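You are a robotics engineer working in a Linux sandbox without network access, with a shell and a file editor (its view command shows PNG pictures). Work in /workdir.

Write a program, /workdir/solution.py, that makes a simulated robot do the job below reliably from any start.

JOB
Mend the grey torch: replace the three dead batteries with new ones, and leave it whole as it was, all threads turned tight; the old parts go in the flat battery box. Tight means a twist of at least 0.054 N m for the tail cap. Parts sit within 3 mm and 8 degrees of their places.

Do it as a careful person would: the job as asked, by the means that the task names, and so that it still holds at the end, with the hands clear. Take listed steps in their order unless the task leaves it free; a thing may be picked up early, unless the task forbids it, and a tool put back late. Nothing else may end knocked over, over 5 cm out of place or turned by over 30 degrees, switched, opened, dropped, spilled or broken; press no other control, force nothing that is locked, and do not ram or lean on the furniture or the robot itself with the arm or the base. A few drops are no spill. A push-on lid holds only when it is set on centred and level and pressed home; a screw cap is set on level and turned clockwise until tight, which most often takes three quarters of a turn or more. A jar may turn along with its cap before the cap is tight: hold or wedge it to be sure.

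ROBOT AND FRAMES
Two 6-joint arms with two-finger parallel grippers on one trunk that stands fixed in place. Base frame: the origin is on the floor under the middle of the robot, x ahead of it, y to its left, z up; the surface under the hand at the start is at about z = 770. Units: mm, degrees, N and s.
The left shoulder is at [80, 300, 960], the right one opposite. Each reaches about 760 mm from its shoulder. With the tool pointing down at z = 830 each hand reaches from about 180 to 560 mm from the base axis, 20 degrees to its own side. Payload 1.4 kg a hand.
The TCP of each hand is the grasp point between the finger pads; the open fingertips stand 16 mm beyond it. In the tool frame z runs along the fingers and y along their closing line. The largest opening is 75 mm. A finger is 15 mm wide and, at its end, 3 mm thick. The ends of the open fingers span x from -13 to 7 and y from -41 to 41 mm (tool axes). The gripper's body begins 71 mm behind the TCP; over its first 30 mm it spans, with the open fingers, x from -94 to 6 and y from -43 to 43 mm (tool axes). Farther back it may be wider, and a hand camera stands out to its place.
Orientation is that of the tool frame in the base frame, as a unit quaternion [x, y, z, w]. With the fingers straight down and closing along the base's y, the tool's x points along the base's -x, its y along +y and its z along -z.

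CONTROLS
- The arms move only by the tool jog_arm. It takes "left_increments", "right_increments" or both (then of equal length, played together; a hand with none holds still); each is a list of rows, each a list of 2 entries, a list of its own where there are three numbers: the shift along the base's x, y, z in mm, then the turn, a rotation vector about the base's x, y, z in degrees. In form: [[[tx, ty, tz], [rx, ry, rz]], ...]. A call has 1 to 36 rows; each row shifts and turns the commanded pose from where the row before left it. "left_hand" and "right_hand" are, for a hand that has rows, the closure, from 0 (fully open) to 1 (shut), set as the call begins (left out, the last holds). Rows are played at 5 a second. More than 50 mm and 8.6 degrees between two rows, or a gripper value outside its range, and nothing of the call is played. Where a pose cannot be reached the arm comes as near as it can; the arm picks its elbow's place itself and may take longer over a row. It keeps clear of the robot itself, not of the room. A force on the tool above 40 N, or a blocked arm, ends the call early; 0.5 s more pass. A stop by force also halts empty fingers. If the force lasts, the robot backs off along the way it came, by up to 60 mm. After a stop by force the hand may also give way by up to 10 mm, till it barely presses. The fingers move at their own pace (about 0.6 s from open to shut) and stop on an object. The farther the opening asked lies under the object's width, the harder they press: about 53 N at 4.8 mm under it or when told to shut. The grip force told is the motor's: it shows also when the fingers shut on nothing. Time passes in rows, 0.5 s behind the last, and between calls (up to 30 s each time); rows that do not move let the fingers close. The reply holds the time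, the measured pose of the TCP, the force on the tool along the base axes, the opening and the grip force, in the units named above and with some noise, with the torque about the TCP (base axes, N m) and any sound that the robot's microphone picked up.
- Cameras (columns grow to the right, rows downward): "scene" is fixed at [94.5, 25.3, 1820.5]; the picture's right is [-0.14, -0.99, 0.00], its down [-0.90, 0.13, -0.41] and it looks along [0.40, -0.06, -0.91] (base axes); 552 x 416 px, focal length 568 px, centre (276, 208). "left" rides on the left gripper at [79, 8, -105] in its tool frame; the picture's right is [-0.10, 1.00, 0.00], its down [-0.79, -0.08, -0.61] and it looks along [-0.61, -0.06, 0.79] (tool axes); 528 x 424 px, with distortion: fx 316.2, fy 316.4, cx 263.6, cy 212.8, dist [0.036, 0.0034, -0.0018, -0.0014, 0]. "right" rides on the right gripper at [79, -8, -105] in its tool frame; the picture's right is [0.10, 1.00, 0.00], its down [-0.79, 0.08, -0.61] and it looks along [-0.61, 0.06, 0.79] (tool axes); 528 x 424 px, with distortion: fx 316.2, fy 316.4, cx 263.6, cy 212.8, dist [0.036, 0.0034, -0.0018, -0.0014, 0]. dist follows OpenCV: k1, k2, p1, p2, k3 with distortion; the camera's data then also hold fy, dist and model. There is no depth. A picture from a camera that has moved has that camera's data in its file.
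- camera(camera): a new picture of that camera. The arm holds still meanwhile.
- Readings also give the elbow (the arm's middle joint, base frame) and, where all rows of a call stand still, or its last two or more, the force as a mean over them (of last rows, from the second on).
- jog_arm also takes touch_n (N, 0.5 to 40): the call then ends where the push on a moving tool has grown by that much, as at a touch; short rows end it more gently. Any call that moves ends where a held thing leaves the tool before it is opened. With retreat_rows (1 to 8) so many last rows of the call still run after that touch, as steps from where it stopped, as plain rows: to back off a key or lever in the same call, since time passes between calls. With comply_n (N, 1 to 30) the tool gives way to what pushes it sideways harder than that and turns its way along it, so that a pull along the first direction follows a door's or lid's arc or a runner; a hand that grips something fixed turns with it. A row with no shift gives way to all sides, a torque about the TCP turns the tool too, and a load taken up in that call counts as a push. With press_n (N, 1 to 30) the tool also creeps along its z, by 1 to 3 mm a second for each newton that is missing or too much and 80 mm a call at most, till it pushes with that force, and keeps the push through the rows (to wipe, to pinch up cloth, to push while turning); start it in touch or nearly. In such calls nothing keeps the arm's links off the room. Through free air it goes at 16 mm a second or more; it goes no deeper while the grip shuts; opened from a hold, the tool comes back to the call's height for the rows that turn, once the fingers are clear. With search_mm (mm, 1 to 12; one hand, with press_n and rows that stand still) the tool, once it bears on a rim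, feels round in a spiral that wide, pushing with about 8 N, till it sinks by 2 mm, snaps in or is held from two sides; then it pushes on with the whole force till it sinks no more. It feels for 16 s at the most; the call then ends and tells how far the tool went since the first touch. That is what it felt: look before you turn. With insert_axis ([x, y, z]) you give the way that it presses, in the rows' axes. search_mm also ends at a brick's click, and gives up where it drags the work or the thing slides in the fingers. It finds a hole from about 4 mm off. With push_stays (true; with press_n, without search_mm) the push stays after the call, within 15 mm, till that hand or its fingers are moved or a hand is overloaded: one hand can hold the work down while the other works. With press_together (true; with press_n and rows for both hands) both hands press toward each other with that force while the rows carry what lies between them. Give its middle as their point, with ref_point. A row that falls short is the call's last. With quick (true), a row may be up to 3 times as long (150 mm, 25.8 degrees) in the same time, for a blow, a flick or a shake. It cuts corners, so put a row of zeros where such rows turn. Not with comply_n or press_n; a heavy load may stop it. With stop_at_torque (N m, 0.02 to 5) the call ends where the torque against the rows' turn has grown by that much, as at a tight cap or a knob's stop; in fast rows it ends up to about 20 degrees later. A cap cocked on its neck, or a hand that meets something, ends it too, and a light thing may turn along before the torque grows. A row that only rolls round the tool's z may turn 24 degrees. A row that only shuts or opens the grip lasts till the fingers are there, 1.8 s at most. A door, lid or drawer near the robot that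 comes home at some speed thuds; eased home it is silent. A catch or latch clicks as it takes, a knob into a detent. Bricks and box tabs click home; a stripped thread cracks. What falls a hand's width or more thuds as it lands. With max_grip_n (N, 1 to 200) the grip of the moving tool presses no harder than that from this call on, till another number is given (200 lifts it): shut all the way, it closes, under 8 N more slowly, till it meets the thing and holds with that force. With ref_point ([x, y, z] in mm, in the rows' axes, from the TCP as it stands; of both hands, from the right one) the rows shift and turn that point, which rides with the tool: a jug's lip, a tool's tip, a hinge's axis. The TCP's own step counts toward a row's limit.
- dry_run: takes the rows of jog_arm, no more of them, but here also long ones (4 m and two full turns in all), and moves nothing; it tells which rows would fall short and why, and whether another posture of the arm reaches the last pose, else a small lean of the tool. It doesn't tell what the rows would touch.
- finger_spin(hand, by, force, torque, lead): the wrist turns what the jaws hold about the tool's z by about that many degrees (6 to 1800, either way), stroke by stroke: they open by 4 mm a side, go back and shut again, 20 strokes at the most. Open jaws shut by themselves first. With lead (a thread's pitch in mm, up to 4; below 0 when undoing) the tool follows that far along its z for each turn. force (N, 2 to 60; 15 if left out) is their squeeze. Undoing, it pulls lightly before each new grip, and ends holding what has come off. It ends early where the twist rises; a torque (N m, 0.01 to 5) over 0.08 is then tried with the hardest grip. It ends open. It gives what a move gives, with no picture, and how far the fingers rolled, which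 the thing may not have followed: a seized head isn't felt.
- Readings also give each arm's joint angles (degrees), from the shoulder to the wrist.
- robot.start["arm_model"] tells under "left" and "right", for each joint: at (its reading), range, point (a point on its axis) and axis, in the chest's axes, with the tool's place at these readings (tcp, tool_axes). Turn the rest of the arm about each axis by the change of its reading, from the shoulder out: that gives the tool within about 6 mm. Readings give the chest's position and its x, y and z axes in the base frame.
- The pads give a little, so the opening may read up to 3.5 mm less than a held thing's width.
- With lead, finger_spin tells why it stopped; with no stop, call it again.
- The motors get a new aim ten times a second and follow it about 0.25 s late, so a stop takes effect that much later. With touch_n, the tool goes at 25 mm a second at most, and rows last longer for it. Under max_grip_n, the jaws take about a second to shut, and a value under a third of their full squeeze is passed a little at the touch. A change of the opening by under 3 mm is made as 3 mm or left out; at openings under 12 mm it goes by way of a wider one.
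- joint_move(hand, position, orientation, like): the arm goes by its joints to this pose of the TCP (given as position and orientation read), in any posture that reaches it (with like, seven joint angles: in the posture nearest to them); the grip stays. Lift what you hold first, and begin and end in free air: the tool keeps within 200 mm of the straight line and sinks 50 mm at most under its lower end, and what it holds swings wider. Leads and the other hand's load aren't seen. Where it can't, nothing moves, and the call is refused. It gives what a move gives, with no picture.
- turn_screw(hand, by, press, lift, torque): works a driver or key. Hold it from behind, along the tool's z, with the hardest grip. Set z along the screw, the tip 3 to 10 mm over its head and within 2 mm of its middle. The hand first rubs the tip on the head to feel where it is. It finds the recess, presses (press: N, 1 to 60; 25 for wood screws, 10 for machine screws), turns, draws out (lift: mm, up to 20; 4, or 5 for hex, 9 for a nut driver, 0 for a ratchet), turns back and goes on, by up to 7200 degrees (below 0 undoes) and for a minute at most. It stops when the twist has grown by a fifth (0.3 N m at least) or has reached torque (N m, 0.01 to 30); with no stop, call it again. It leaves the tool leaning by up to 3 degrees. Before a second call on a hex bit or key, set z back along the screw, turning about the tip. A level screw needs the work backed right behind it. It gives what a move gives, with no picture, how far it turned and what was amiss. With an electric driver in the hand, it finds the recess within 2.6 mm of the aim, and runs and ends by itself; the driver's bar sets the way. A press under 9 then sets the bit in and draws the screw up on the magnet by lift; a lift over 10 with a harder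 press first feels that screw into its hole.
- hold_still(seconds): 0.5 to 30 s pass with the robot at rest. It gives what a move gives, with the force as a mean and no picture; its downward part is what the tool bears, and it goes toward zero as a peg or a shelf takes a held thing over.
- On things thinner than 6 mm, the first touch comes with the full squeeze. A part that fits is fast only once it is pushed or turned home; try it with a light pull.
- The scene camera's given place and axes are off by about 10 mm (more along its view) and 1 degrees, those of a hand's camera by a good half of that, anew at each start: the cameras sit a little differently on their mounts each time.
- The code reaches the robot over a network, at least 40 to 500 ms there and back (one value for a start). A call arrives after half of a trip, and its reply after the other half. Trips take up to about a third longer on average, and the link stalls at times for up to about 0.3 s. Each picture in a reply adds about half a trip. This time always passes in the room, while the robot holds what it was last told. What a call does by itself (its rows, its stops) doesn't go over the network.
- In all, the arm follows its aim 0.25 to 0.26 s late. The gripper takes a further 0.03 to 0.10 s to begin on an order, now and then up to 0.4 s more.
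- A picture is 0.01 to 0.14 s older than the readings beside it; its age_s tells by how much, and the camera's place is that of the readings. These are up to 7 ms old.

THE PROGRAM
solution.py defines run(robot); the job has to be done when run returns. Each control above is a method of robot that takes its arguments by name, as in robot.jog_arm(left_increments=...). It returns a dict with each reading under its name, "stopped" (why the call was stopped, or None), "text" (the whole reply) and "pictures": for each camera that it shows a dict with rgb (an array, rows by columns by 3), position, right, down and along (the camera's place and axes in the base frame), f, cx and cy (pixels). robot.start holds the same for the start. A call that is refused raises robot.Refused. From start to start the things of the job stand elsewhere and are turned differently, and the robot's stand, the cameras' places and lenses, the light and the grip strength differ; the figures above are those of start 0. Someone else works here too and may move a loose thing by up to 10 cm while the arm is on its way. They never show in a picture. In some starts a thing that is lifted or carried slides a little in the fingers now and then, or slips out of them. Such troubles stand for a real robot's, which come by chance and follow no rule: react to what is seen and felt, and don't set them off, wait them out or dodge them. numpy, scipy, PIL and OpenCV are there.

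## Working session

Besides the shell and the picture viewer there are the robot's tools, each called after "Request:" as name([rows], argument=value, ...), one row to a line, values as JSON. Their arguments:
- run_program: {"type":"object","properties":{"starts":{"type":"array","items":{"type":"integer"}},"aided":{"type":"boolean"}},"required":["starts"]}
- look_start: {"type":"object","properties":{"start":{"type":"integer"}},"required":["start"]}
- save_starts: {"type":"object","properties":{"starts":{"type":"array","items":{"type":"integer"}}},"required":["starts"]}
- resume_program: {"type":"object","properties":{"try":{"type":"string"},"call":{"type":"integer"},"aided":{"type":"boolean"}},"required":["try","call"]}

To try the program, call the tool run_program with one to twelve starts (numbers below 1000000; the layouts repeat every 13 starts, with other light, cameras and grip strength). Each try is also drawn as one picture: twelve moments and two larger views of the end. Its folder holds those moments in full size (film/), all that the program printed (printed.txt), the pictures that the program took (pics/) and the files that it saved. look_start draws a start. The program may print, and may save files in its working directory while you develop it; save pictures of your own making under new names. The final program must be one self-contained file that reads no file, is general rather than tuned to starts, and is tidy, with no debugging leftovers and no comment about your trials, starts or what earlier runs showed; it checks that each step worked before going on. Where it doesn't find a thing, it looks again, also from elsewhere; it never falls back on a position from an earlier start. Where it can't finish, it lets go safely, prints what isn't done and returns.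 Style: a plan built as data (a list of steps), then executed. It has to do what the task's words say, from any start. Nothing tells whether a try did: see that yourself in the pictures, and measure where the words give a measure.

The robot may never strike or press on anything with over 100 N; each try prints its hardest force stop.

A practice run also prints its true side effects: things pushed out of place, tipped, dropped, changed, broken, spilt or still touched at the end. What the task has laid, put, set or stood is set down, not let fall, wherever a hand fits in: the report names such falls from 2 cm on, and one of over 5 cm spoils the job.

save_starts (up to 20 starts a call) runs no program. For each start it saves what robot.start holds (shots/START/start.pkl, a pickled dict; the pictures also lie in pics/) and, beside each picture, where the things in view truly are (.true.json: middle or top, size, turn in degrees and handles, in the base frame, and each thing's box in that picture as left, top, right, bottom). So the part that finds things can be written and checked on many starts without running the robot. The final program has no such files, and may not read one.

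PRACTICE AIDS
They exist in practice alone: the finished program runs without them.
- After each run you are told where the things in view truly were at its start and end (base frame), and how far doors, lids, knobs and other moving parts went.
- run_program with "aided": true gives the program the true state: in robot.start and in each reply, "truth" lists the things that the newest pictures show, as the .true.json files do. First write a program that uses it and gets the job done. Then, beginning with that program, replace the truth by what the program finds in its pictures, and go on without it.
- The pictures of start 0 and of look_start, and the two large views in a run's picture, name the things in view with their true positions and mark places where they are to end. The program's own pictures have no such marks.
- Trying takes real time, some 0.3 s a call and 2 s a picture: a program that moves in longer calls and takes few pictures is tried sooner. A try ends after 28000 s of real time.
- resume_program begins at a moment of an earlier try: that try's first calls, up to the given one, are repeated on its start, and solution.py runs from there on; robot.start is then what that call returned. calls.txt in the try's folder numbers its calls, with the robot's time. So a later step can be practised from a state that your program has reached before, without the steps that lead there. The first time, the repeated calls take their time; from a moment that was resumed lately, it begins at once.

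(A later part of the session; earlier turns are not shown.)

```bash
cd /workdir; cat src/10_geometry.py src/20_arm.py src/30_view.py
```

```text
"""Replace the three cells of the grey torch.

Units are mm, degrees and N. A pose is a 4 x 4 matrix in the base frame unless it is
said otherwise; most helpers also take stacks of them. The job is the list of steps made by make_plan(), near the end.
"""
import itertools
from contextlib import suppress
from functools import partial

import cv2
import numpy as np
import scipy.sparse as sparse
from scipy.ndimage import gaussian_filter1d
from scipy.optimize import least_squares, minimize
from scipy.spatial.transform import Rotation

TABLE_Z = 770.0
EX, EY, EZ = np.eye(3)


class Trouble(Exception):
    """A step did not work out."""


class Lost(Trouble):
    """A thing is not where it should be."""

    def __init__(self, thing):
        super().__init__(f"the {thing.name} is not where it should be")
        self.thing = thing


class OutOfReach(Trouble):
    """No posture serves."""


# ---------------------------------------------------------------- geometry

def norm(v):
    return np.linalg.norm(v, axis=-1)


def unit(v):
    v = np.asarray(v, float)
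    return v / (norm(v)[..., None] + 1e-12)


def turn(vector):
    """Rotation matrix of a rotation vector."""
    vector = np.asarray(vector, float)
    return Rotation.from_rotvec(vector.reshape(-1, 3), True).as_matrix().reshape(*vector.shape, 3)


def angle(a, b):
    return np.degrees(np.arccos(np.clip((unit(a) * unit(b)).sum(-1), -1, 1)))


def heading(azimuth, elevation=0.0):
    az, el = np.radians(np.broadcast_arrays(azimuth, elevation))
    return np.stack([np.cos(az) * np.cos(el), np.sin(az) * np.cos(el), np.sin(el)], -1)


def azimuth(v):
    return np.degrees(np.arctan2(v[..., 1], v[..., 0]))


def wrap(degrees, period=360):
    return (degrees + period / 2) % period - period / 2


def pose(place=(0, 0, 0), axes=np.eye(3)):
    many = np.broadcast_shapes(np.shape(place)[:-1], np.shape(axes)[:-2])
    result = np.tile(np.eye(4), many + (1, 1))
    result[..., :3, :3], result[..., :3, 3] = axes, place
    return result


def frame(place, z, x):
    """Pose with the given z axis, and its x axis as near to x as may be."""
    z, y = np.broadcast_arrays(unit(z), unit(np.cross(z, x)))
    return pose(place, np.stack([np.cross(y, z), y, z], -1))


def spin(vector):
    return pose(axes=turn(vector))


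def inv(a):
    return np.linalg.inv(a)


def carry(a, points):
    """Points given in the frame a, expressed in the frame that a is given in."""
    if a.ndim == 2:
        return np.asarray(points, float) @ a[:3, :3].T + a[:3, 3]
    if np.ndim(points) == 1:
        return a[..., :3, :3] @ points + a[..., :3, 3]
    return points @ a[..., :3, :3].swapaxes(-1, -2) + a[..., None, :3, 3]


def back(a, distance):
    """A pose drawn back along its own z."""
    return a @ pose(np.multiply.outer(distance, -EZ))


def gap(a, b):
    """Shift and rotation vector that lead from pose b to pose a."""
    rotation = Rotation.from_matrix(a[:3, :3] @ b[:3, :3].T)
    return np.r_[a[:3, 3] - b[:3, 3], rotation.as_rotvec(degrees=True)]


def moved(a, step):
    """Pose a after a shift, or a shift and a rotation vector."""
    step = np.r_[step, 0, 0, 0]
    return pose(a[:3, 3] + step[:3], turn(step[3:6]) @ a[:3, :3])


def grid(*ranges):
    return np.array(list(itertools.product(*ranges)), float)


def place_balls(a, balls):
    """Like carry, for balls given as x, y, z and radius."""
    centres = carry(a, balls[:, :3])
    return np.concatenate([centres, balls[:, 3:] + 0 * centres[..., :1]], -1)


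def ball_gap(some, others):
    """The least distance between two sets of balls."""
    a, b = some[..., :3], others[..., :3].swapaxes(-1, -2)
    squares = (a * a).sum(-1, keepdims=True) + (b * b).sum(-2, keepdims=True) - 2 * a @ b
    return (np.sqrt(np.abs(squares)) - some[..., 3:] - others[..., None, :, 3]).min((-1, -2))


# ---------------------------------------------------------------- the arms

JOINTS = [0, 1, 3, 4, 5, 6]                                # the third entry is no real joint
BAND = np.array([0.22, 0.2, 0.32, 0.42, 0.52, 0.5])         # lead that overcomes friction,
DRAG = np.array([0, 0.085, 0.09, 0.45, 0.3, 0])             # and more of it per N m of weight
WRIST = np.array([0, 0, 0, 1, 1, 1])
SUBSETS = grid(*[(0, 1)] * 6)[1:]
BACKLASH = np.array([0.165, 0.05, 0.02, 0.02, 0.06, 0.05])
FLEX = np.array([0, 0.043, 0.033, 0.29, 0.89, 0])          # degrees per N m of weight
STIFFNESS = np.radians([80, 80, 80, 10, 10, 10])           # N m per degree
TIP = 16.0                                                 # from the TCP to the fingertips
WRIST_CENTRE = np.array([-44.0, 0, -166.2])                 # in the tool frame
STILL = [[0.0, 0.0, 0.0], [0.0, 0.0, 0.0]]
# Balls (x, y, z, radius) in the tool frame that fill the hand, and one finger at no opening.
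HAND_BALLS = np.vstack([grid([-76, -44, -12], [-26, 26], [-89], [23]),
                        grid([-88, 0], [-38, 0, 38], [-77], [10]),
                        [[-44, 0, -125, 38], [-44, 0, -166, 45], [86, 0, -114, 38],
                         [35, 0, -115, 22]]])
FINGER_BALLS = np.array([[2, 1.5, 12.5, 3.5], [-5, 1.5, 12.5, 3.5], [2, 2.5, 3, 4], [-12, 2.5, 3, 4],
                         [1, 3.5, -8, 5], [-21, 3, -8, 5], [-1, 5, -21, 7], [-31, 4, -21, 7],
                         [-3, 9, -39, 11], [-43, 7, -39, 10], [-6, 12, -58, 14], [-58, 9, -58, 12]])


class Arm:
    """Kinematics, calibration and friction-aware motion of one arm."""

    def __init__(self, call, start, side):
        self.call, self.side, self.other = call, side, None
        self.sign = 1 if side == "left" else -1
        model, chest = start["arm_model"][side], np.array(start["chest position"])
        self.zero = np.array(model["at"])[JOINTS]
        self.limits = np.array(model["range"])[JOINTS].T
        self.pivots = np.array(model["point"])[JOINTS] + chest
        self.axes = unit(np.array(model["axis"])[JOINTS])
        self.twists = np.zeros((6, 4, 4))
        self.twists[:, :3, :3] = np.cross(np.eye(3), self.axes[:, None])
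        self.twists[:, :3, 3] = np.cross(self.pivots, self.axes)
        self.tool = frame(model["tcp"] + chest, model["tool_axes"][2], model["tool_axes"][0])
        self.base = np.eye(4)              # from the readings' frame to the true one
        self.offset = np.zeros(6)          # true joint angles less the read ones
        self.roughness = np.ones(6)        # the friction band's width, against the usual one
        self.bias = np.zeros(6)            # the middle of that band
        self.lash = np.zeros(6)            # the side on which the gears bear, -1 to 1
        self.q = np.array(start[side + "_joint angles"])[JOINTS]
        self.read(start)
        self.command = self.first_q = self.q
        self.read_mount = inv(self.forward(self.q)) @ camera_pose(start["pictures"][side])
        self.mount = self.read_mount
        self.ground = np.zeros(3, np.float32)      # the table top's tone in this camera
        self.load, self.held_width = None, 0       # the thing in the fingers, and their opening

    # -- kinematics

    def links(self, q):
        """How each link has moved from the model's pose; q may hold many postures."""
        change = np.radians(np.asarray(q) - self.zero)[..., None, None]
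        links = (np.eye(4) + np.sin(change) * self.twists
                 + (1 - np.cos(change)) * (self.twists @ self.twists))
        total = self.base
        for joint in range(6):
            total = links[..., joint, :, :] = total @ links[..., joint, :, :]
        return links

    def forward(self, q):
        return self.links(q)[..., 5, :, :] @ self.tool

    def skeleton(self, q):
        """The tool's pose, and each joint's pivot and axis."""
        links = self.links(q)
        pivots, axes = (np.einsum("...nij,nj->...ni", links[..., :3, :3], vectors)
                        for vectors in (self.pivots, self.axes))
        return links[..., 5, :, :] @ self.tool, pivots + links[..., :3, 3], axes

    def jacobian(self, q):
        tool, pivots, axes = self.skeleton(q)
        return tool, np.vstack([np.radians(np.cross(axes, tool[:3, 3] - pivots)).T, axes.T])

    def weight(self, q):
        """Rough torque of the arm's own weight on each joint."""
        tool, pivots, axes = self.skeleton(q)
        centres = np.vstack([(pivots[:-1] + pivots[1:]) / 2, carry(tool, [-44, 0, -100])])
        loads = -np.array([0, 15, 10, 4.4, 3.9, 6.9])[:, None] * EZ / 1000
        return np.array([np.cross(centres[j:] - pivots[j], loads[j:]).sum(0) @ axes[j]
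                         for j in range(6)])

    def adjust(self, offset, seat):
        """Take joint offsets and the base's misplacement. The readings are zeroed on the
        TCP in the first pose, so there the wrist's offsets only turn the tool."""
        self.offset, self.base = offset.copy(), np.eye(4)
        wrist = gap(self.forward(self.first_q), self.forward(self.first_q + offset * WRIST))
        foot = pose(self.pivots[0])
        self.base = moved(moved(foot, wrist[:3]), seat) @ inv(foot)

    def error(self, q, lash):
        return self.offset + FLEX * self.weight(q) - BACKLASH * lash

    @property
    def at(self):
        """The true pose of the tool."""
        return self.forward(self.true_q)

    @property
    def true_q(self):
        return self.q + self.error(self.q, self.lash)

    def rough_inverse(self, goal):
        """Closed form for a yaw joint, three pitch joints and two wrist axes that meet.
        Places in the arm's plane are complex numbers: height + i * radius."""
        tool, pivots, _ = self.skeleton(np.zeros(6))
        tool, goal = inv(self.base) @ tool, inv(self.base) @ goal
        pivots = np.vstack([carry(inv(self.base), pivots[:4]), carry(tool, WRIST_CENTRE)])
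        shoulder, upper, fore, last = np.diff(pivots[:, 2] + 1j * pivots[:, 0])
        x, y, z = np.moveaxis(carry(goal, WRIST_CENTRE) - pivots[0], -1, 0)
        yaw = np.arctan2(y, x)
        r = turn(np.degrees(-yaw)[..., None] * EZ) @ goal[..., :3, :3] @ tool[:3, :3].T
        pitch = np.arctan2(-self.sign * r[..., 0, 1], -self.sign * r[..., 2, 1])
        roll = np.arctan2(-self.sign * r[..., 1, 0], self.sign * r[..., 1, 2])
        span = z + 1j * np.hypot(x, y) - shoulder - last * np.exp(1j * pitch)
        bend = (abs(span) ** 2 - abs(upper) ** 2 - abs(fore) ** 2) / abs(2 * upper * fore)
        elbow = np.where(abs(bend) < 1, np.arccos(np.clip(bend, -1, 1)), 1 - bend)
        elbow = elbow - np.angle(fore / upper)
        lift = np.angle(span / (upper + fore * np.exp(1j * elbow)))
        return wrap(np.degrees(np.stack([-self.sign * yaw, lift, elbow, pitch - lift - elbow,
                                         np.arccos(np.clip(r[..., 1, 1], -1, 1)), roll], -1)))

    def inverse(self, goal):
        """The joint angles that give a pose, or each of many."""
        q = self.rough_inverse(goal)
        return q + np.clip(q - self.rough_inverse(self.forward(q)), -1, 1)

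    def margin(self, q):
        """How far the nearest joint is from its end, or the elbow from being stretched."""
        read = q - self.offset
        return np.minimum(np.minimum(read - self.limits[0], self.limits[1] - read).min(-1),
                          q[..., 2] - 25)

    def solve(self, goal):
        q = self.inverse(goal)
        if np.min(self.margin(q)) < -3:
            raise Trouble(f"the {self.side} hand cannot reach that far")
        return q

    def balls(self, q, width, load):
        """Balls that fill the arm and hand, and those of the fingers with their load."""
        tool, pivots, _ = self.skeleton(q)
        forearm = np.linspace(pivots[..., 2, :], pivots[..., 3, :], 6, axis=-2)
        finger = FINGER_BALLS + [0, width / 2, 0, 0]
        tips = np.vstack([finger, finger * [1, -1, 1, 1]])
        if load is not None:
            tips = np.vstack([tips, place_balls(load.grip, load.shape.balls)])
        return (np.concatenate([np.insert(forearm, 3, 42, -1), place_balls(tool, HAND_BALLS)], -2),
                place_balls(tool, tips))

    # -- readings and motion

    def read(self, reply):
        """Take in a reply; the finer position reading sharpens the joint angles."""
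        q = np.array(reply[self.side + "_joint angles"])[JOINTS]
        tool, jacobian = self.jacobian(q)
        shift, miss = jacobian[:3], carry(self.base, reply[self.side + "_position"]) - tool[:3, 3]
        q = q + shift.T @ np.linalg.solve(shift @ shift.T + 4 * np.eye(3), miss)
        self.lash = np.clip(self.lash + (q - self.q) / np.maximum(BACKLASH, 0.1), -1, 1)
        self.q = q
        self.width = reply[self.side + "_grip_width"]
        self.force = np.array(reply[self.side + "_wrist_force"])
        self.moment = np.array(reply[self.side + "_moment"])

    def rows(self, commands):
        """The rows that lead through joint commands."""
        rows, last = [], self.forward(self.command)
        for command in commands:
            self.command = np.clip(command, self.limits[0] + 1, self.limits[1] - 1)
            tool = self.forward(self.command)
            step, last = gap(tool, last), tool
            parts = int(max(norm(step[:3]) / 45, norm(step[3:]) / 8.4)) + 1
            rows += [(step.reshape(2, 3) @ self.base[:3, :3] / parts).tolist()] * parts
        return rows

    def play(self, commands, rest=1, others=(), **options):
        """Run through joint commands; others are commands for the other arm meanwhile."""
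        rows = {self: self.rows(commands)}
        if len(others):
            rows[self.other] = self.other.rows(others)
        count = max(map(len, rows.values())) + rest
        for first in range(0, count, 36):
            for arm in rows:
                padded = rows[arm] + [STILL] * (count - len(rows[arm]))
                options[arm.side + "_increments"] = padded[first:first + 36]
            reply = self.call("jog_arm", **options)
            if reply["stopped"] or "out of reach" in reply["text"]:
                for arm in rows:
                    arm.command = arm.q
                raise Trouble(reply["stopped"] or f"the {self.side} hand fell short")
        for arm in self, self.other:
            if arm.load is not None and arm.width < arm.held_width - 5:
                raise Trouble(f"the {arm.load.name} has slipped")

    def strain(self, q, force, point):
        """The lead of the joints' commands with which the tool exerts a force at a point."""
        tool, jacobian = self.jacobian(q)
        moment = np.cross(point - tool[:3, 3], force) / 1000
        return jacobian.T @ np.r_[np.degrees(force) / 1000, moment] / STIFFNESS

    def band(self, q):
        return self.roughness * (BAND + DRAG * np.abs(self.weight(q)))

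    def leading(self, path):
        """Commands for a run through true joint angles: each joint is led by its friction."""
        commands, last, lean = [], self.true_q, np.zeros(6)
        for q in path:
            band = self.band(q)
            lean = np.clip(lean + 4 * (q - last) / band, -1, 1)
            self.bias = self.bias * np.exp(-norm(q - last) / 100)
            commands.append(q - self.error(q, self.lash) + self.bias + band * lean)
            last = q
        return commands

    def follow(self, path, rest=1):
        self.play(self.leading(path), rest)

    def learn(self, before):
        """Correct the friction band from how the joints have come to rest in free air."""
        lag, motion, band = self.command - self.q - self.bias, self.q - before, self.band(self.q)
        slid = np.abs(motion) > 0.12
        way = np.sign(np.where(slid, motion, lag))
        surprise = (lag - way * band) * np.where(slid, lag * way > 0, np.abs(lag) > band)
        self.bias = np.clip(self.bias + 0.45 * surprise, -1.5, 1.5)
        self.roughness = np.clip(self.roughness + 0.08 * way * surprise / band, 0.6, 1.6)

    def line(self, goals, pace=25.0):
        """True joint angles along the straight ways from pose to pose, pace mm apart."""
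        tools = [self.at]
        for goal in goals:
            start, step = tools[-1], gap(goal, tools[-1])
            count = int(max(norm(step[:3]) / pace, norm(step[3:]) / min(7.5, pace))) + 1
            tools += [moved(start, step * share) for share in np.arange(1, count + 1) / count]
        return list(self.solve(np.array(tools[1:])))

    def swing(self, goal_q, start=None):
        """True joint angles along the straight way in joint space."""
        q = self.true_q if start is None else start
        count = int(norm((goal_q - q) * [1.3, 1.3, 1.3, 1, 1, 1]) / 7) + 1
        return list(np.linspace(q, goal_q, count + 1)[1:])

    def settle(self, goal, within, tries=10):
        """Creep up on a pose. Joints land a little at random, so few are moved at a time."""
        slack = max(1.3, within)
        scale = np.repeat([1 / within, 1 / slack], 3)
        for count in range(tries):
            tool, jacobian = self.jacobian(self.true_q)
            miss, jacobian = gap(goal, tool) * scale, jacobian * scale[:, None]
            if norm(miss.reshape(2, 3)).max() < 1 + (count / 8) ** 2:
                return
            used = jacobian * SUBSETS[:, None]
            steps = np.linalg.solve(used.transpose(0, 2, 1) @ used + 0.02 / slack ** 2 * np.eye(6),
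                                    (miss @ used)[..., None])[..., 0] * SUBSETS
            scatter = 0.1 ** 2 * (used ** 2).sum((1, 2))
            step = steps[(norm(miss - steps @ jacobian.T) ** 2 + scatter).argmin()]
            before = self.q
            self.play([self.q + self.bias + step + np.sign(step) * (self.band(self.q) - 0.08)])
            self.learn(before)
        print("  unsettled", TAP.n, gap(goal, self.at))  #D

    def go(self, goal, within=None, pace=25.0):
        self.follow(self.line([goal], pace), rest=2)
        if within:
            self.settle(goal, within)

    def back_off(self, distance):
        """Draw the hand straight back, as far as the joints allow."""
        path = self.inverse(back(self.at, np.linspace(0, distance, distance // 8 + 2)))
        self.follow(path[np.minimum.accumulate(self.margin(path)) > -3][1:], 2)

    def jaws(self, width, force=200):
        """Open the fingers to a width, or shut them with a force. Returns the opening."""
        self.play([], 2, max_grip_n=force, **{self.side + "_hand": 1 - width / 75})
        return self.width

    def look(self):
        picture = self.call("camera", camera=self.side)["pictures"][self.side]
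        return View(picture, self)


# ---------------------------------------------------------------- pictures

# Outline of one finger in the tool frame, at no opening, as its own camera sees it.
FINGER = np.array([[-38.8, 1.48, -21.3], [-18.4, 0.1, 1.4], [-5.7, 0.16, 15.9], [4.6, 0.16, 15.7],
                   [5.3, 2.67, 16.2], [5.5, 7.54, -11.8], [5.7, 20.63, -43.5]])


def camera_pose(picture):
    return frame(picture["position"], picture["along"], picture["right"])


def sample(image, pixels):
    """Interpolated values of an image at pixels [..., (column, row)]."""
    flat = np.asarray(pixels, np.float32).reshape(-1, 2)
    padded = np.resize(flat, (len(flat) // 1024 + 1, 1024, 2))
    values = cv2.remap(image, padded, None, cv2.INTER_LINEAR, borderMode=cv2.BORDER_REPLICATE)
    return values.reshape(-1, *image.shape[2:])[:len(flat)].reshape(
        pixels.shape[:-1] + image.shape[2:])


class View:
    """A picture of a hand camera, with the true place from which it was taken."""

    def __init__(self, picture, arm):
        self.rgb, self.side, self.width = picture["rgb"], arm.side, arm.width
        self.focal = np.array([picture["f"], picture.get("fy", picture["f"])])
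        self.centre = np.array([picture["cx"], picture["cy"]])
        self.lens = np.array(picture.get("dist", np.zeros(5)), float)
        self.q = arm.inverse(arm.base @ camera_pose(picture) @ inv(arm.read_mount))
        self.lash, self.ground = arm.lash, arm.ground
        self.hands = [(each.at, each.width) for each in (arm, arm.other)]
        self.loads = [(each.load.shape, each.load.at) for each in (arm, arm.other) if each.load]
        self.locate(arm)

    @property
    def tone(self):
        return np.log(cv2.GaussianBlur(self.rgb.astype(np.float32), (0, 0), 0.7) + 8)

    def locate(self, arm):
        self.tool = arm.forward(self.q + arm.error(self.q, self.lash))
        self.camera = self.tool @ arm.mount
        self.free = np.ones(self.rgb.shape[:2], np.uint8)     # 0 where the hand itself is seen
        finger = np.vstack([FINGER, [[6, 29, -62], [6, 29, -72], [-55, 2, -40]]])
        parts = [(finger + EY * self.width / 2) * [1, side, 1] for side in (-1, 1)]
        parts.append(np.array([[6, -70, -59], [6, 70, -59], [6, 70, -85], [6, -70, -85]]))
        for part in parts:
            cv2.fillPoly(self.free, [self.project(carry(self.tool, part)).round().astype(int)], 0)
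        self.free = cv2.erode(self.free, np.ones((5, 5)), borderValue=0)

    def project(self, points, camera=None):
        local = carry(inv(self.camera if camera is None else camera), points)
        flat = np.clip(local[..., :2] / np.maximum(local[..., 2:], 1), -3, 3)
        x, y = flat[..., 0], flat[..., 1]
        k1, k2, p1, p2, k3 = self.lens
        r2 = x * x + y * y
        gain = 1 + r2 * (k1 + r2 * (k2 + r2 * k3)) + 2 * (p1 * y + p2 * x)
        return np.stack([x * gain + p2 * r2, y * gain + p1 * r2], -1) * self.focal + self.centre

    def colour(self):
        """Lightness, redness and yellowness of each pixel, against the table top's."""
        return (self.tone - self.ground) @ np.float32([[1 / 3, 1, 0], [1 / 3, -1, 1], [1 / 3, 0, -1]])

    def values(self, image, points):
        """What an image of this view holds where points of the room lie; NaN if unseen."""
        pixels = self.project(points)
        values = sample(image, pixels)
        values[sample(self.free, pixels) == 0] = np.nan
        return values

    def flatten(self, pixels):
        """Pixels as points of the undistorted image plane."""
        flat = (np.asarray(pixels, float) - self.centre) / self.focal
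        return cv2.undistortPoints(flat.reshape(-1, 1, 2), np.eye(3), self.lens).reshape(flat.shape)

    def rays(self, pixels):
        return unit(np.insert(self.flatten(pixels), 2, 1, -1) @ self.camera[:3, :3].T)

    def on_level(self, pixels, height):
        rays, eye = self.rays(pixels), self.camera[:3, 3]
        return eye + rays * (height - eye[2]) / np.minimum(rays[..., 2:], -1e-3)


def consensus(values):
    """The median over the views that see a point; NaN where none does."""
    ranked = np.sort(values, 0)
    count = np.isfinite(ranked).sum(0, keepdims=True)
    return np.take_along_axis(ranked, np.r_[(count - 1) // 2, count // 2], 0).mean(0)
```

```bash
cd /workdir; cat src/45_shapes.py src/55_things.py src/60_robot.py
```

```text
# ---------------------------------------------------------------- shapes in pictures

def in_hand(points, width):
    """Which points of the tool frame lie within the fingers or the gripper's body."""
    x, y, z = np.moveaxis(points, -1, 0)
    out = np.abs(y) - width / 2
    finger = ((z < TIP + 0.7) & (z > -71) & (x < 6.5) & (x > -75) & (x + 7 > 0.88 * (z - TIP))
              & (out > 0) & (out < np.maximum(6.3 - 0.175 * z, 3.5 - 0.41 * z)))
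    return finger | ((np.abs(z + 85) < 22) & (np.abs(x + 44) < 50) & (np.abs(y) < 45))


def pieces(points, outward, paint):
    """An edge cut into pieces of six points, each with its outward way and paint."""
    outward = np.broadcast_to(outward, points.shape)
    return [(p, o.mean(0), paint) for p, o in zip(points.reshape(-1, 6, 3), outward.reshape(-1, 6, 3))]


class Block:
    """The shape of a slightly tapering box, with its origin in the middle of its top."""
    play = 5

    def __init__(self, size, paint):
        self.size, self.paint = size, paint

    def half(self, height):
        return self.size / 2 + 0.06 * height * (1 - EZ)

    def holds(self, points):
        return (np.abs(points + self.size * EZ / 2) < self.half(points[..., 2:]) - 0.1).all(-1)

    def edges(self, _):
        result = []
        for side, height in grid(range(0, 360, 90), [0, -self.size[2]]):
            ways = heading(side) + np.linspace(-0.8, 0.8, 48)[:, None] * heading(side + 90)
            result += pieces(ways * self.half(height) + height * EZ, heading(side), self.paint)
        return result


class Shape:
    """A thing made of rods along its z axis: (x, y, radius, lower end, upper end, paint).
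    Rings (radius, height, paint) are marks on it, and fins are given by their azimuth."""

    def __init__(self, *rods, rings=(), fins=()):
        self.rods, self.rings, self.fins = rods, rings, fins
        self.play = 25 if fins else 0      # degrees about its axis that a fit has to try
        self.radius = max(rod[2] for rod in rods)
        self.low, self.high = min(rod[3] for rod in rods), max(rod[4] for rod in rods)
        inset = min(0.7 * self.radius, (self.high - self.low) / 2)
        self.balls = grid([0], [0], np.linspace(self.low + inset, self.high - inset, 4),
                          [self.radius])

    def holds(self, points):
        inside = np.zeros(points.shape[:-1], bool)
        for x, y, radius, low, high, _ in self.rods:
            inside |= ((norm(points[..., :2] - (x, y)) < radius - 0.2)
                       & (points[..., 2] > low + 0.1) & (points[..., 2] < high - 0.1))
        for fin in self.fins:
            local = points @ turn(EZ * fin) - FIN[0] / 2 * EX
            inside |= (np.abs(local) < FIN / 2 - 0.05).all(-1)
        return inside

    def edges(self, eye):
        """Short pieces of the outline as seen from eye: points, outward ways and paint."""
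        def along(low, high):
            return np.linspace(low + 0.5, high - 0.5, 6 * round((high - low) / 7))[:, None] * EZ

        result = []
        for x, y, radius, low, high, paint in self.rods:
            middle = np.array([x, y, 0])
            facing = azimuth(eye - middle)
            half = np.degrees(np.arccos(min(1, radius / norm((eye - middle)[:2]))))
            for way in heading(facing - half), heading(facing + half):
                result += pieces(middle + radius * way + along(low, high), way, paint)
            ways = heading(facing + (np.linspace(-60, 60, 18) if radius < 6 else np.r_[0:360:5]))
            for end, way in (low, -EZ), (high, EZ):
                result += pieces(middle + radius * ways + end * EZ, way, paint)
        for radius, height, paint in self.rings:
            ways = heading(np.r_[0:360:5 if radius > 6 else 10])
            result += pieces(radius * ways + height * EZ, ways, paint)
        for fin, side in itertools.product(self.fins, (-1, 1)):
            way = side * heading(fin + 90)
            result += pieces(FIN[0] * heading(fin) + FIN[1] / 2 * way + along(-22, 22), way, None)
        return result


class Outline:
    """A shape's visible edges in one view, and how the picture looks across each of them."""

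    def __init__(self, shape, where, view, reach):
        eye = carry(inv(where), view.camera[:3, 3])
        points, outward, paints = map(np.array, zip(*shape.edges(eye)))
        ends = points[:, [0, 2, 5], None]
        sight = ends + unit(eye - ends) * np.r_[0.6:25:0.6, 25:100:2][:, None]
        hidden = shape.holds(sight)
        for tool, width in view.hands:
            hidden |= in_hand(carry(inv(tool) @ where, sight), width)
        for other, place in view.loads:
            hidden |= other.holds(carry(inv(place) @ where, sight)) & (other is not shape)
        pixels = view.project(carry(where, points))
        seen = ~hidden.any((1, 2)) & (sample(view.free, pixels) > 0).all(1)
        self.view, self.points, pixels = view, carry(where, points[seen]), pixels[seen]
        normals = unit(pixels[:, -1] - pixels[:, 0])[:, ::-1] * [1, -1]
        beyond = view.project(carry(where, points[seen, 2] + outward[seen])) - pixels[:, 2]
        self.normals = normals * np.where((beyond * normals).sum(1) < 0, -1, 1)[:, None]
        steps = np.arange(-4 * reach - 4, 4 * reach + 5) / 4
        across = pixels[:, :, None] + steps[:, None] * self.normals[:, None, None]
        colours = sample(np.exp(view.tone - view.ground), across).mean(1)
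        level = gaussian_filter1d(colours.mean(2), 20)[:, 4:-4, None]
        drop = (colours[:, :-8] - colours[:, 8:]) / level
        contrast = norm(drop) / 0.2 + (paints[seen] == "olive")[:, None] * np.clip(
            drop @ [-25, 25, 0], 0, 1)
        for paint, weights in PAINTS.items():
            contrast = np.where((paints[seen] == paint)[:, None], np.maximum(drop @ weights, 0),
                                contrast)
        ridge = -gaussian_filter1d(drop.sum(2), 2, order=1) * 20
        self.scores = np.log1p(np.where((paints[seen] == "line")[:, None], np.maximum(ridge, 0),
                                        contrast))

    def slopes(self, about):
        """By how many pixels each piece moves for a step along and about the axes of a pose."""
        middles = self.points.mean(1)
        nudges = np.array([about @ moved(np.eye(4), step) @ inv(about) for step in np.eye(6) / 10])
        shifts = self.view.project(carry(nudges, middles)) - self.view.project(middles)
        return 10 * (shifts * self.normals).sum(2)


def fit_shape(shape, guess, spread, views, about=None):
    """The pose near guess at which the shape's outline suits the views best.

    spread tells how far off the guess may be, along and about the axes of a pose. Returns
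    the pose and by how much the edges there stand out."""
    def rate(steps):
        columns = np.float32(4 * (steps @ slopes + reach))
        rows = np.broadcast_to(np.arange(len(table), dtype=np.float32), columns.shape).copy()
        edges = cv2.remap(table, columns, rows, cv2.INTER_LINEAR).sum(1)
        return edges - 0.5 * norm(steps + total) ** 2

    spread, random = np.array(spread, float), np.random.default_rng(0)
    about = pose(guess[:3, 3]) if about is None else about
    where, total = guess, np.zeros(6)
    for reach, count, blurs in (48, 15000, (2.5, 1.6, 1)), (16, 0, (1.5, 1, 0.6, 0.3)):
        outlines = [Outline(shape, where, view, reach) for view in views]
        scores = np.vstack([outline.scores for outline in outlines])
        if len(scores) < 6:
            return guess, 0.0
        scores -= scores.mean(1, keepdims=True)
        slopes = np.hstack([outline.slopes(about) for outline in outlines]) * spread[:, None]
        steps = np.vstack([np.zeros((100, 6)), random.normal(size=(count, 6))])
        for blur in blurs:
            table = np.float32(gaussian_filter1d(scores, 4 * blur))
            scatter = inv(slopes @ slopes.T / len(table) / (0.5 * blur) ** 2 + 5 / blur * np.eye(6))
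            for _ in range(3):
                best = steps[np.argsort(-rate(steps))[:100]]
                tries = random.multivariate_normal(np.zeros(6), scatter, (20, 100)) + best
                steps = np.vstack([best, *tries])
        step = steps[np.argsort(-rate(steps))[:1 if count else 20]].mean(0)
        strength = rate(step[None])[0] / len(table)
        change = about @ moved(np.eye(4), step * spread) @ inv(about)
        where, about, total = change @ where, change @ about, total + step
    return where, strength


def plus_end(cell, view):
    """Above 0 if the ring that is printed near a cell's plus end lies up the pose's z axis."""
    facing = azimuth(carry(inv(cell), view.camera[:3, 3]))
    heights = np.outer([1, -1], np.arange(8, 15.5, 0.5))[..., None] + [-2.5, 0, 2.5]
    skin = 5.2 * heading(facing + np.arange(-36, 37, 6)) + heights[..., None, None] * EZ
    green = sample(view.tone[..., 1], view.project(carry(cell, skin)))
    steps = green[:, :, 1:2] - green[:, :, ::2]
    ring = np.percentile([steps.min(2), -steps.max(2)], 20, axis=-1).max((0, 2))
    print("  ring", ring)  #D
    return ring[0] - ring[1]


PAINTS = {"red": [6.0, -3, -3], "white": [0.0, 2, 6], "on wood": [-4.5, 0, 8]}
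FIN = np.array([11.5, 1.0, 49])
SLOTS = (0, 120, 240)
SEAT = 6.6
CARRIER_END = 26.2
MOUTH = 38.0                               # from the middle of the torch to its open end
SPIGOT = np.array([12.5, 0, -3.8])          # a point on the lip of the cap's threaded ring
BARREL = [(0, 0, 16, -54, -21, "olive"), (0, 0, 14.1, -21, MOUTH, "olive")]
GROOVES = [(15.3, -20.5, "line"), (14.1, -14, "line"), (14.1, 17, "line"), (14.1, 27.2, "line")]
BODY_SHAPE = Shape(*BARREL, rings=GROOVES + [(12.4, MOUTH, None)])
TORCH_SHAPE = Shape(BARREL[0], (0, 0, 14.1, -21, 52.5, "olive"),
                    rings=GROOVES + [(14.1, 37.3, "line"), (10.5, 52.5, None), (2.8, 52.5, "white")])
CAP_SHAPE = Shape((0, 0, 14.1, 0, 14.5, "olive"), (0, 0, SPIGOT[0], SPIGOT[2], 0, None),
                  rings=[(10.5, 14.5, None), (2.8, 14.5, "white")])
DEAD_SHAPE = Shape((0, 0, 5.2, -22, 21.3, "red"))
FRESH_SHAPE = Shape((0, 0, 5.2, -22, 21.3, "white"), rings=[(5.1, 21.3, None)])
RACKED_SHAPE = Shape((0, 0, 5.2, -6, 21.3, None), rings=FRESH_SHAPE.rings)
FILLED_HOLE = Shape((0, 0, 5.2, -6, 21.3, "on wood"))


def carrier_shape(paints):
    discs = [(0, 0, 12, -CARRIER_END, -24.2, None), (0, 0, 12, 24.2, CARRIER_END, None)]
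    cells = [(*SEAT * heading(slot)[:2], 5.2, -21.5, 21.5, paint)
             for slot, paint in zip(SLOTS, paints) if paint]
    return Shape(*discs, *cells, fins=[slot + 60 for slot in SLOTS])


# ---------------------------------------------------------------- the things of the job

class Thing:
    """A loose part. Its z axis points to the torch's tail, or to a cell's plus end.

    likeness tells how to spot it. It is always set down so that the arm taker can lift it
    again with the grasp usual."""

    def __init__(self, name, shape, likeness, taker, usual):
        self.name, self.shape, self.likeness = name, shape, likeness
        self.taker, self.usual = taker, usual
        self.place = None                  # its pose, while it rests
        self.holder = self.grasp = None    # the arm that holds it, and how
        self.grip = None                   # its pose in that arm's tool,
        self.sighted = None                # and the same as the other hand last saw it
        self.phases = [0]                  # turns about its axis that it may have made unseen
        self.spills = False                # whether its z axis must never point down

    @property
    def at(self):
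        return self.place if self.holder is None else self.holder.at @ self.sighted

    def seen_at(self, where):
        self.place = where
        if self.holder is not None:
            self.sighted = inv(self.holder.at) @ where

    def squared(self):
        """Its grip, centred and squared as the fingers make it."""
        axis = self.grip[:3, 2]
        axis = axis * (EY if abs(axis[1]) > 0.7 else 1 - EY)
        return frame(self.grip[:3, 3] * (1 - EY), axis, self.grip[:3, 0])

    def pass_to(self, arm):
        """Note that an arm, or none, holds it from now on."""
        self.place = self.at
        if self.holder is not None:
            self.holder.load = None
        self.holder = arm
        if arm is not None:
            arm.load, arm.held_width, self.grip = self, arm.width, inv(arm.at) @ self.place
            self.grip = self.sighted = self.squared()


class Grasp:
    """A way to hold a round thing, at any turn about its axis.

    The point of the axis at the height along lies depth beyond the TCP. At a pitch of 0 the
    axis points along the tool's x, and at 90 to the wrist; pitches holds the ranges allowed."""

    def __init__(self, along, depth, pitches, opening, width, force, within=0.8):
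        self.along, self.depth, self.pitches = along, depth, np.array(pitches, float)
        self.opening, self.width, self.force, self.within = opening, width, force, within

    def pitch(self, share):
        index, rest = np.divmod(np.minimum(share, 0.999) * len(self.pitches), 1)
        low, high = self.pitches[np.int_(index)].T
        return low + rest * (high - low)

    def grip(self, share):
        """The thing's pose in the tool; share (0 to 1) picks one of the pitches."""
        return back(frame([-0.4, 0, self.depth], heading(0, -self.pitch(share)), EY), self.along)


class EndGrasp(Grasp):
    """A grasp with a finger on each end."""

    def grip(self, share):
        return frame([-1.5, 0, self.depth], heading(self.pitch(share)), EZ)


def twirl(degrees):
    return spin(np.multiply.outer(degrees, EZ))


def placed(x, y, z, bearing, elevation):
    """A round thing's pose, given by its place and the heading of its axis."""
    place = np.stack(np.broadcast_arrays(x, y, z), -1)
    return frame(place, heading(bearing, elevation), heading(bearing + 90))


def aim(where, grip, swivel):
    """The tool's pose for a grip on a round thing. The swivel about the thing's axis is
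    counted from where the fingers point down or, at an upright thing, ahead."""
    around = frame(where[..., :3, 3], where[..., :3, 2],
                   np.where(np.abs(where[..., 2:3, 2]) > 0.95, EX, -EZ))
    return around @ twirl(swivel - azimuth(grip[..., 2, :3] + 0.2 * grip[..., 0, :3])) @ inv(grip)


def facing(grip):
    """The same grip on a round thing, but with its x axis toward the wrist."""
    return frame(grip[..., :3, 3], grip[..., :3, 2], -EZ)


def raised(a, height):
    return pose(np.multiply.outer(height, EZ)) @ a


END_OVER_END = spin(180 * EX)
BY_TAIL = Grasp(43, 0, [(40, 95)], 56, 27.5, 45, within=1)
BY_BARREL = Grasp(6, 6, [(0, 0)], 50, 27.5, 50, within=1)
BY_CAP = Grasp(3.5, TIP, [(90, 90)], 46, 27.5, 30)
BY_ENDS = EndGrasp(0, 7, [(90, 90), (-90, -90)], 72, 52.8, 45)
BY_WAIST = Grasp(7, 9, [(180, 180)], 42, 20.5, 35, within=1)
BY_TOP = Grasp(8, 13.5, [(25, 37), (143, 155)], 28, 9.4, 30)
BY_MIDDLE = Grasp(0, 14, [(0, 0), (180, 180)], 24, 9.2, 35)
ASLANT = Grasp(0, 13.5, [(18, 30), (198, 210)], 24, 9.4, 30)
FROM_SLOT = Grasp(0, 15, [(0, 0), (180, 180)], 15, 8.6, 200)
UPRIGHT = (BY_TAIL, BY_CAP)                # the grasps for things that stand


# ---------------------------------------------------------------- the robot as a whole

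HOME = np.array([-4.0, 3, 108, 69, 90, -4])
# Joint angles, the same for either arm, from which the camera sees the middle of the table.
SURVEY = [[55, 5, 80, 75, 105, -5], [0, 10, 110, 55, 45, -95], [5, -20, 85, 65, 80, -60],
          [50, 15, 100, 40, 115, -95], [45, 0, 145, -25, 105, -105], [50, -5, 130, 10, 125, 15],
          [55, 15, 100, 35, 125, 45], [50, 5, 105, 35, 115, 70], [60, 10, 90, 60, 130, 35],
          [55, 15, 90, 60, 125, 70], [40, 25, 70, 75, 100, 75], [0, 15, 75, 80, 50, 50],
          [5, 5, 135, -20, 45, 70], [0, 20, 80, 75, 55, 15]]
GAZE = frame([79, 0, -105], heading(180, 65), EX)           # a line of sight past the fingers
UNFIT = 100
FOUND = 0.3                                                # edges this strong show a thing


def shortfall(value, least, ample):
    """A cost that is nil for an ample value, and makes one under the least unfit."""
    lack = np.maximum(ample - value, 0) / (ample - least)
    return np.where(lack > 1, UNFIT + lack, 3 * lack ** 2)


def no_cost(*_):
    return 0


class Body:
    """Both arms, and the link to the robot."""

    def __init__(self, robot):
        self.robot = robot
        self.arms = [Arm(self.call, robot.start, side) for side in ("left", "right")]
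        self.left, self.right = self.arms
        self.left.other, self.right.other = self.right, self.left
        self.survey, self.room = [], None
        self.things, self.missing = [], set()      # the loose things, and those to be sought
        self.random = np.random.default_rng(0)

    def call(self, name, **options):
        reply = getattr(self.robot, name)(**options)
        if "left_position" in reply:
            for arm in self.arms:
                arm.read(reply)
        return reply

    def calibrate(self):
        """Find how the cameras sit on the hands and by how much the joints read wrong."""
        self.survey = []
        for arm in self.arms:
            arm.go(arm.forward(HOME))
            arm.go(frame([400, 320 * arm.sign, 1060], heading(0, -12), -EZ))
            views = []
            for width in (25, 75):
                arm.jaws(width)
                views.append(arm.look())
            arm.mount, misfit = fit_mount(arm, views)
            print(arm.side, "mount", gap(arm.mount, arm.read_mount), misfit)  #D
            arm.follow(arm.swing(HOME), 0)
            for q in SURVEY:
                arm.follow(arm.swing(q), 4)
                self.survey.append(arm.look())
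            arm.follow(arm.swing(HOME))
        misfit = fit_offsets(self.arms, self.survey)
        print("offsets", self.left.offset, self.right.offset, misfit)  #D

    def map_room(self):
        patch = grid(range(330, 460, 6), range(-20, 200, 6), [TABLE_Z])
        for arm in self.arms:
            views = [view for view in self.survey if view.side == arm.side]
            tones = consensus([view.values(view.tone, patch) for view in views])
            tones = tones[np.argsort(tones.sum(1))]
            arm.ground = np.median(tones[len(tones) // 6:len(tones) * 2 // 3], 0)
            for view in views:
                view.ground = arm.ground
        self.room = Room(self.survey)
```

```bash
cd /workdir; cat src/62_motion.py; cat src/80_plan.py
```

```text
    # -- keeping clear

    def clearance(self, postures, width=None, touched=None):
        """The room left around arms in the given postures, many at once. With touched, a list
        of things that are worked on, the fingers may meet those, the table and each other."""
        balls = [arm.balls(q, arm.width if width is None or arm.load else width, arm.load)
                 for arm, q in postures.items()]
        resting = [place_balls(thing.at, thing.shape.balls) for thing in self.things
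                   if thing.holder is None and thing not in (touched or [])]
        gaps = []
        for (body, tips), q in zip(balls, postures.values()):
            for part in (body, tips) if np.ndim(q) > 1 else ():
                gaps.append((self.room.distance(part[..., :3]) - part[..., 3]).min(-1))
                gaps += [ball_gap(part, np.vstack(resting))] if resting else []
                if part is body or touched is None:
                    gaps.append((part[..., 2] - part[..., 3]).min(-1) - self.room.top)
        if len(balls) == 2:
            pairs = list(itertools.product(*balls))
            gaps += [ball_gap(*pair) for pair in (pairs if touched is None else pairs[:3])]
        return np.min(gaps, 0)

    def choose(self, ranges, lay_out, width, touched, what):
        """The values within ranges that suit best.

        lay_out(*values) gives, for many values at once, a cost and a list of moments, each
        a dict of tool poses by arm. All moments have to be in reach and clear."""
        def rate(values):
            cost, moments = lay_out(*values.T)
            moments = [{arm: arm.inverse(tool) for arm, tool in each.items()} for each in moments]
            margin = np.min([arm.margin(q) for each in moments for arm, q in each.items()], 0)
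            way = sum(norm(q - arm.q) for arm, q in moments[0].items())
            cost = cost + shortfall(margin, 3, 14) + way / 300
            total = np.full(len(values), np.inf)
            for batch in np.array_split(np.argsort(cost), len(values) // 100):
                if cost[batch[0]] < np.sort(total)[9]:
                    room = np.min([self.clearance({arm: q[batch] for arm, q in each.items()},
                                                  width, touched) for each in moments], 0)
                    total[batch] = cost[batch] + shortfall(room, 1, 16)
            return total

        (low, high), random = np.array(ranges, float).T, self.random
        values = random.uniform(low, high, (min(200 * 3 ** len(ranges), 12000), len(ranges)))
        for scatter in (0.08, 0.05, 0.025, 0.012, 0):
            total = rate(values)
            best = values[np.argsort(total)[:10]]
            nearby = best + scatter * (high - low) * random.normal(size=(40,) + best.shape)
            values = np.clip(np.vstack([best, *nearby]), low, high)
        print("  choose", what, best[0], round(total.min(), 2))  #D
        globals()["WHY"] = lambda v=best[0]: explain(self, lay_out, v, width, touched)  #D
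        if total.min() >= UNFIT:
            WHY()  #D
            raise OutOfReach(f"there is no room or reach to {what}")
        return best[0]

    def travel(self, arm, goal):
        """Go to a pose through free air, by way of other postures where need be."""
        def route(*stops):
            stops = [start, *stops, end]
            return np.array([q for a, b in zip(stops, stops[1:]) for q in [a] + arm.swing(b, a)])

        def mouth_up(path):
            tools = arm.forward(path)
            axes = (tools @ arm.load.grip)[:, :3, 2]
            lifts = np.maximum(angle(axes, EZ) - 86, 0)[:, None] * unit(np.cross(axes, EZ))
            return arm.inverse(pose(tools[:, :3, 3], turn(lifts) @ tools[:, :3, :3]))

        def is_free(path, ample):
            path = np.linspace(path[:-1], path[1:], 3, axis=1).reshape(-1, 6)
            room = self.clearance({arm: path, arm.other: arm.other.true_q})
            way = np.r_[0, np.cumsum(norm(np.diff(path, axis=0)))]
            needed = np.minimum(room[0] + 0.7 * way, room[-1] + 0.7 * (way[-1] - way))
            return (room + 2 > np.minimum(needed, ample)).all() and arm.margin(path).min() > -3

        start, end, random = arm.true_q, arm.solve(goal), self.random
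        escapes = [[arm.inverse(moved(back(tool, away), [0, arm.sign * aside, rise]))
                    for away, aside, rise in grid([0, 40], [0, 50], [0, 40, 90])]
                   for tool in (arm.at, goal)]
        paths = [route()] + [route(*stops) for stops in itertools.product(*escapes)]
        for scatter in np.linspace(8, 30, 500):
            middle = random.normal(random.dirichlet([1, 1, 1]) @ [start, end, HOME], scatter)
            paths.append(route(random.choice(escapes[0]), middle, random.choice(escapes[1])))
        paths.sort(key=len)
        spills = arm.load is not None and arm.load.spills
        path = next((path for ample in (22, 6) for path in (map(mouth_up, paths) if spills else paths)
                     if is_free(path, ample)), None)
        if path is None:
            print("    way", start.round(), end.round(), self.clearance({arm: route(), arm.other: arm.other.true_q}).round())  #D
            raise Trouble(f"the {arm.side} hand finds no free way")
        arm.follow(path[1:], 3)

    def make_way(self, arm, *goals):
        """Take an arm out of the way of the other one, which is to take the given poses."""
        def gaps(q):
            mine = np.concatenate(arm.balls(q, arm.width, arm.load), -2)
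            return ball_gap(mine, np.concatenate(busy, -2).reshape(-1, 4))

        busy = arm.other.balls(arm.other.inverse(np.array(goals)), 50, arm.other.load)
        if gaps(arm.true_q) > 45:
            return
        if arm.load is None:
            return self.travel(arm, arm.forward(HOME))

        def aside(x, y, z, yaw):
            return pose(np.stack([x, y, z], -1), turn(np.multiply.outer(yaw, EZ)) @ arm.at[:3, :3])

        def lay_out(*values):
            tool = aside(*values)
            return (shortfall(gaps(arm.inverse(tool)), 45, 60) + self.room.peril(tool[:, :3, 3])
                    + norm(tool[:, :3, 3] - arm.at[:3, 3]) / 200), [{arm: tool}]

        self.travel(arm, aside(*self.choose([(200, 480), (-350, 350), (850, 980), (-60, 60)],
                                            lay_out, None, None, "make way")))

    def tilt_together(self, about, degrees):
        """Turn both hands as one, so that the z axis of the pose about rises, and back again."""
        left, right = self.arms
        middle, start, relative = pose(about[:3, 3]), right.at, inv(right.at) @ left.at
        for share in 0.33, 0.67, 1, 0.67, 0.33, 0:
            tilt = spin(share * degrees * unit(np.cross(about[:3, 2], EZ)))
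            goal = middle @ tilt @ inv(middle) @ start
            path = right.line([goal], 4)
            left.play(left.leading(left.solve(right.forward(path) @ relative)), 2,
                      right.leading(path))
            print("  tilt", TAP.n, gap(inv(right.at) @ left.at, relative))  #D
            left.settle(right.at @ relative, 2.5)

    def press(self, force, point, rows=3):
        """Have the left hand push on what the right one holds, and that one push back."""
        left, right = (np.linspace(arm.command, arm.q + arm.bias
                                   + arm.strain(arm.true_q, arm.sign * force, point), rows + 1)[1:]
                       for arm in self.arms)
        self.left.play(left, 2, right)

    def relax(self):
        self.press(np.zeros(3), np.zeros(3), 1)


# ---------------------------------------------------------------- the plan

def make_plan(job):
    """The steps: what each is called, what it does and, for those that must not be done
    twice, how to tell that it is done although it ended in trouble."""
    def loose(thing, wanted=True):
        return lambda: (thing in job.things) == wanted

    plan = [("calibrate the arms", job.calibrate, None),
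            ("find the torch and the new cells", job.take_stock, None),
            ("take the torch", job.take_torch, None),
            ("unscrew the tail cap", job.unscrew_cap, loose(job.cap)),
            ("set the tail cap aside", job.park_cap, None),
            ("take out the carrier", job.take_out_carrier, loose(job.carrier))]
    for number, (dead, fresh) in enumerate(zip(job.dead, job.fresh), 1):
        plan += [(f"pull out dead cell {number}", partial(job.pull_cell, dead), loose(dead)),
                 (f"lay dead cell {number} aside", partial(job.put_down, job.left), None),
                 (f"fetch new cell {number}", partial(job.fetch_cell, fresh), None),
                 (f"put in new cell {number}", partial(job.seat_cell, fresh), loose(fresh, False))]
    plan += [("put the carrier back", job.insert_carrier, loose(job.carrier, False)),
             ("screw the tail cap tight", job.screw_cap, None),
             ("free the right hand", job.take_tail, None),
             ("find the flat battery box", job.find_box, None)]
    for number, (dead, end) in enumerate(zip(job.dead, (1, -1, 1)), 1):
        plan += [(f"box dead cell {number}", partial(job.box_cell, dead, end), loose(dead, False))]
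    return plan + [("stand the torch up in its place", job.stand_torch, None),
                   ("take the hands clear", job.clear_hands, None)]


def carry_out(job, name, action, is_done):
    """Try a step again and again, and sort things out in between. Tells whether it worked."""
    trouble = None
    for _ in range(6):
        try:
            if trouble is not None:
                job.recover(trouble)
            if is_done is None or not is_done():
                action()
            mark(name)  #D
            return True
        except Trouble as error:
            trouble = error
            print(f"{name}: {trouble}")
            print("  TROUBLE", TAP.n, [f.name for f in traceback.extract_tb(error.__traceback__)])  #D
    return False


def run(robot):
    job = Job(robot)
    plan = make_plan(job)
    while plan and carry_out(job, *plan[0]):
        plan.pop(0)
    if plan:
        job.missing.clear()
        carry_out(job, "let go", job.clear_hands, None)
        print("Not done:", "; ".join(name for name, _, _ in plan))
    else:
        print("The torch is mended, and its dead cells are in the flat battery box.")
```

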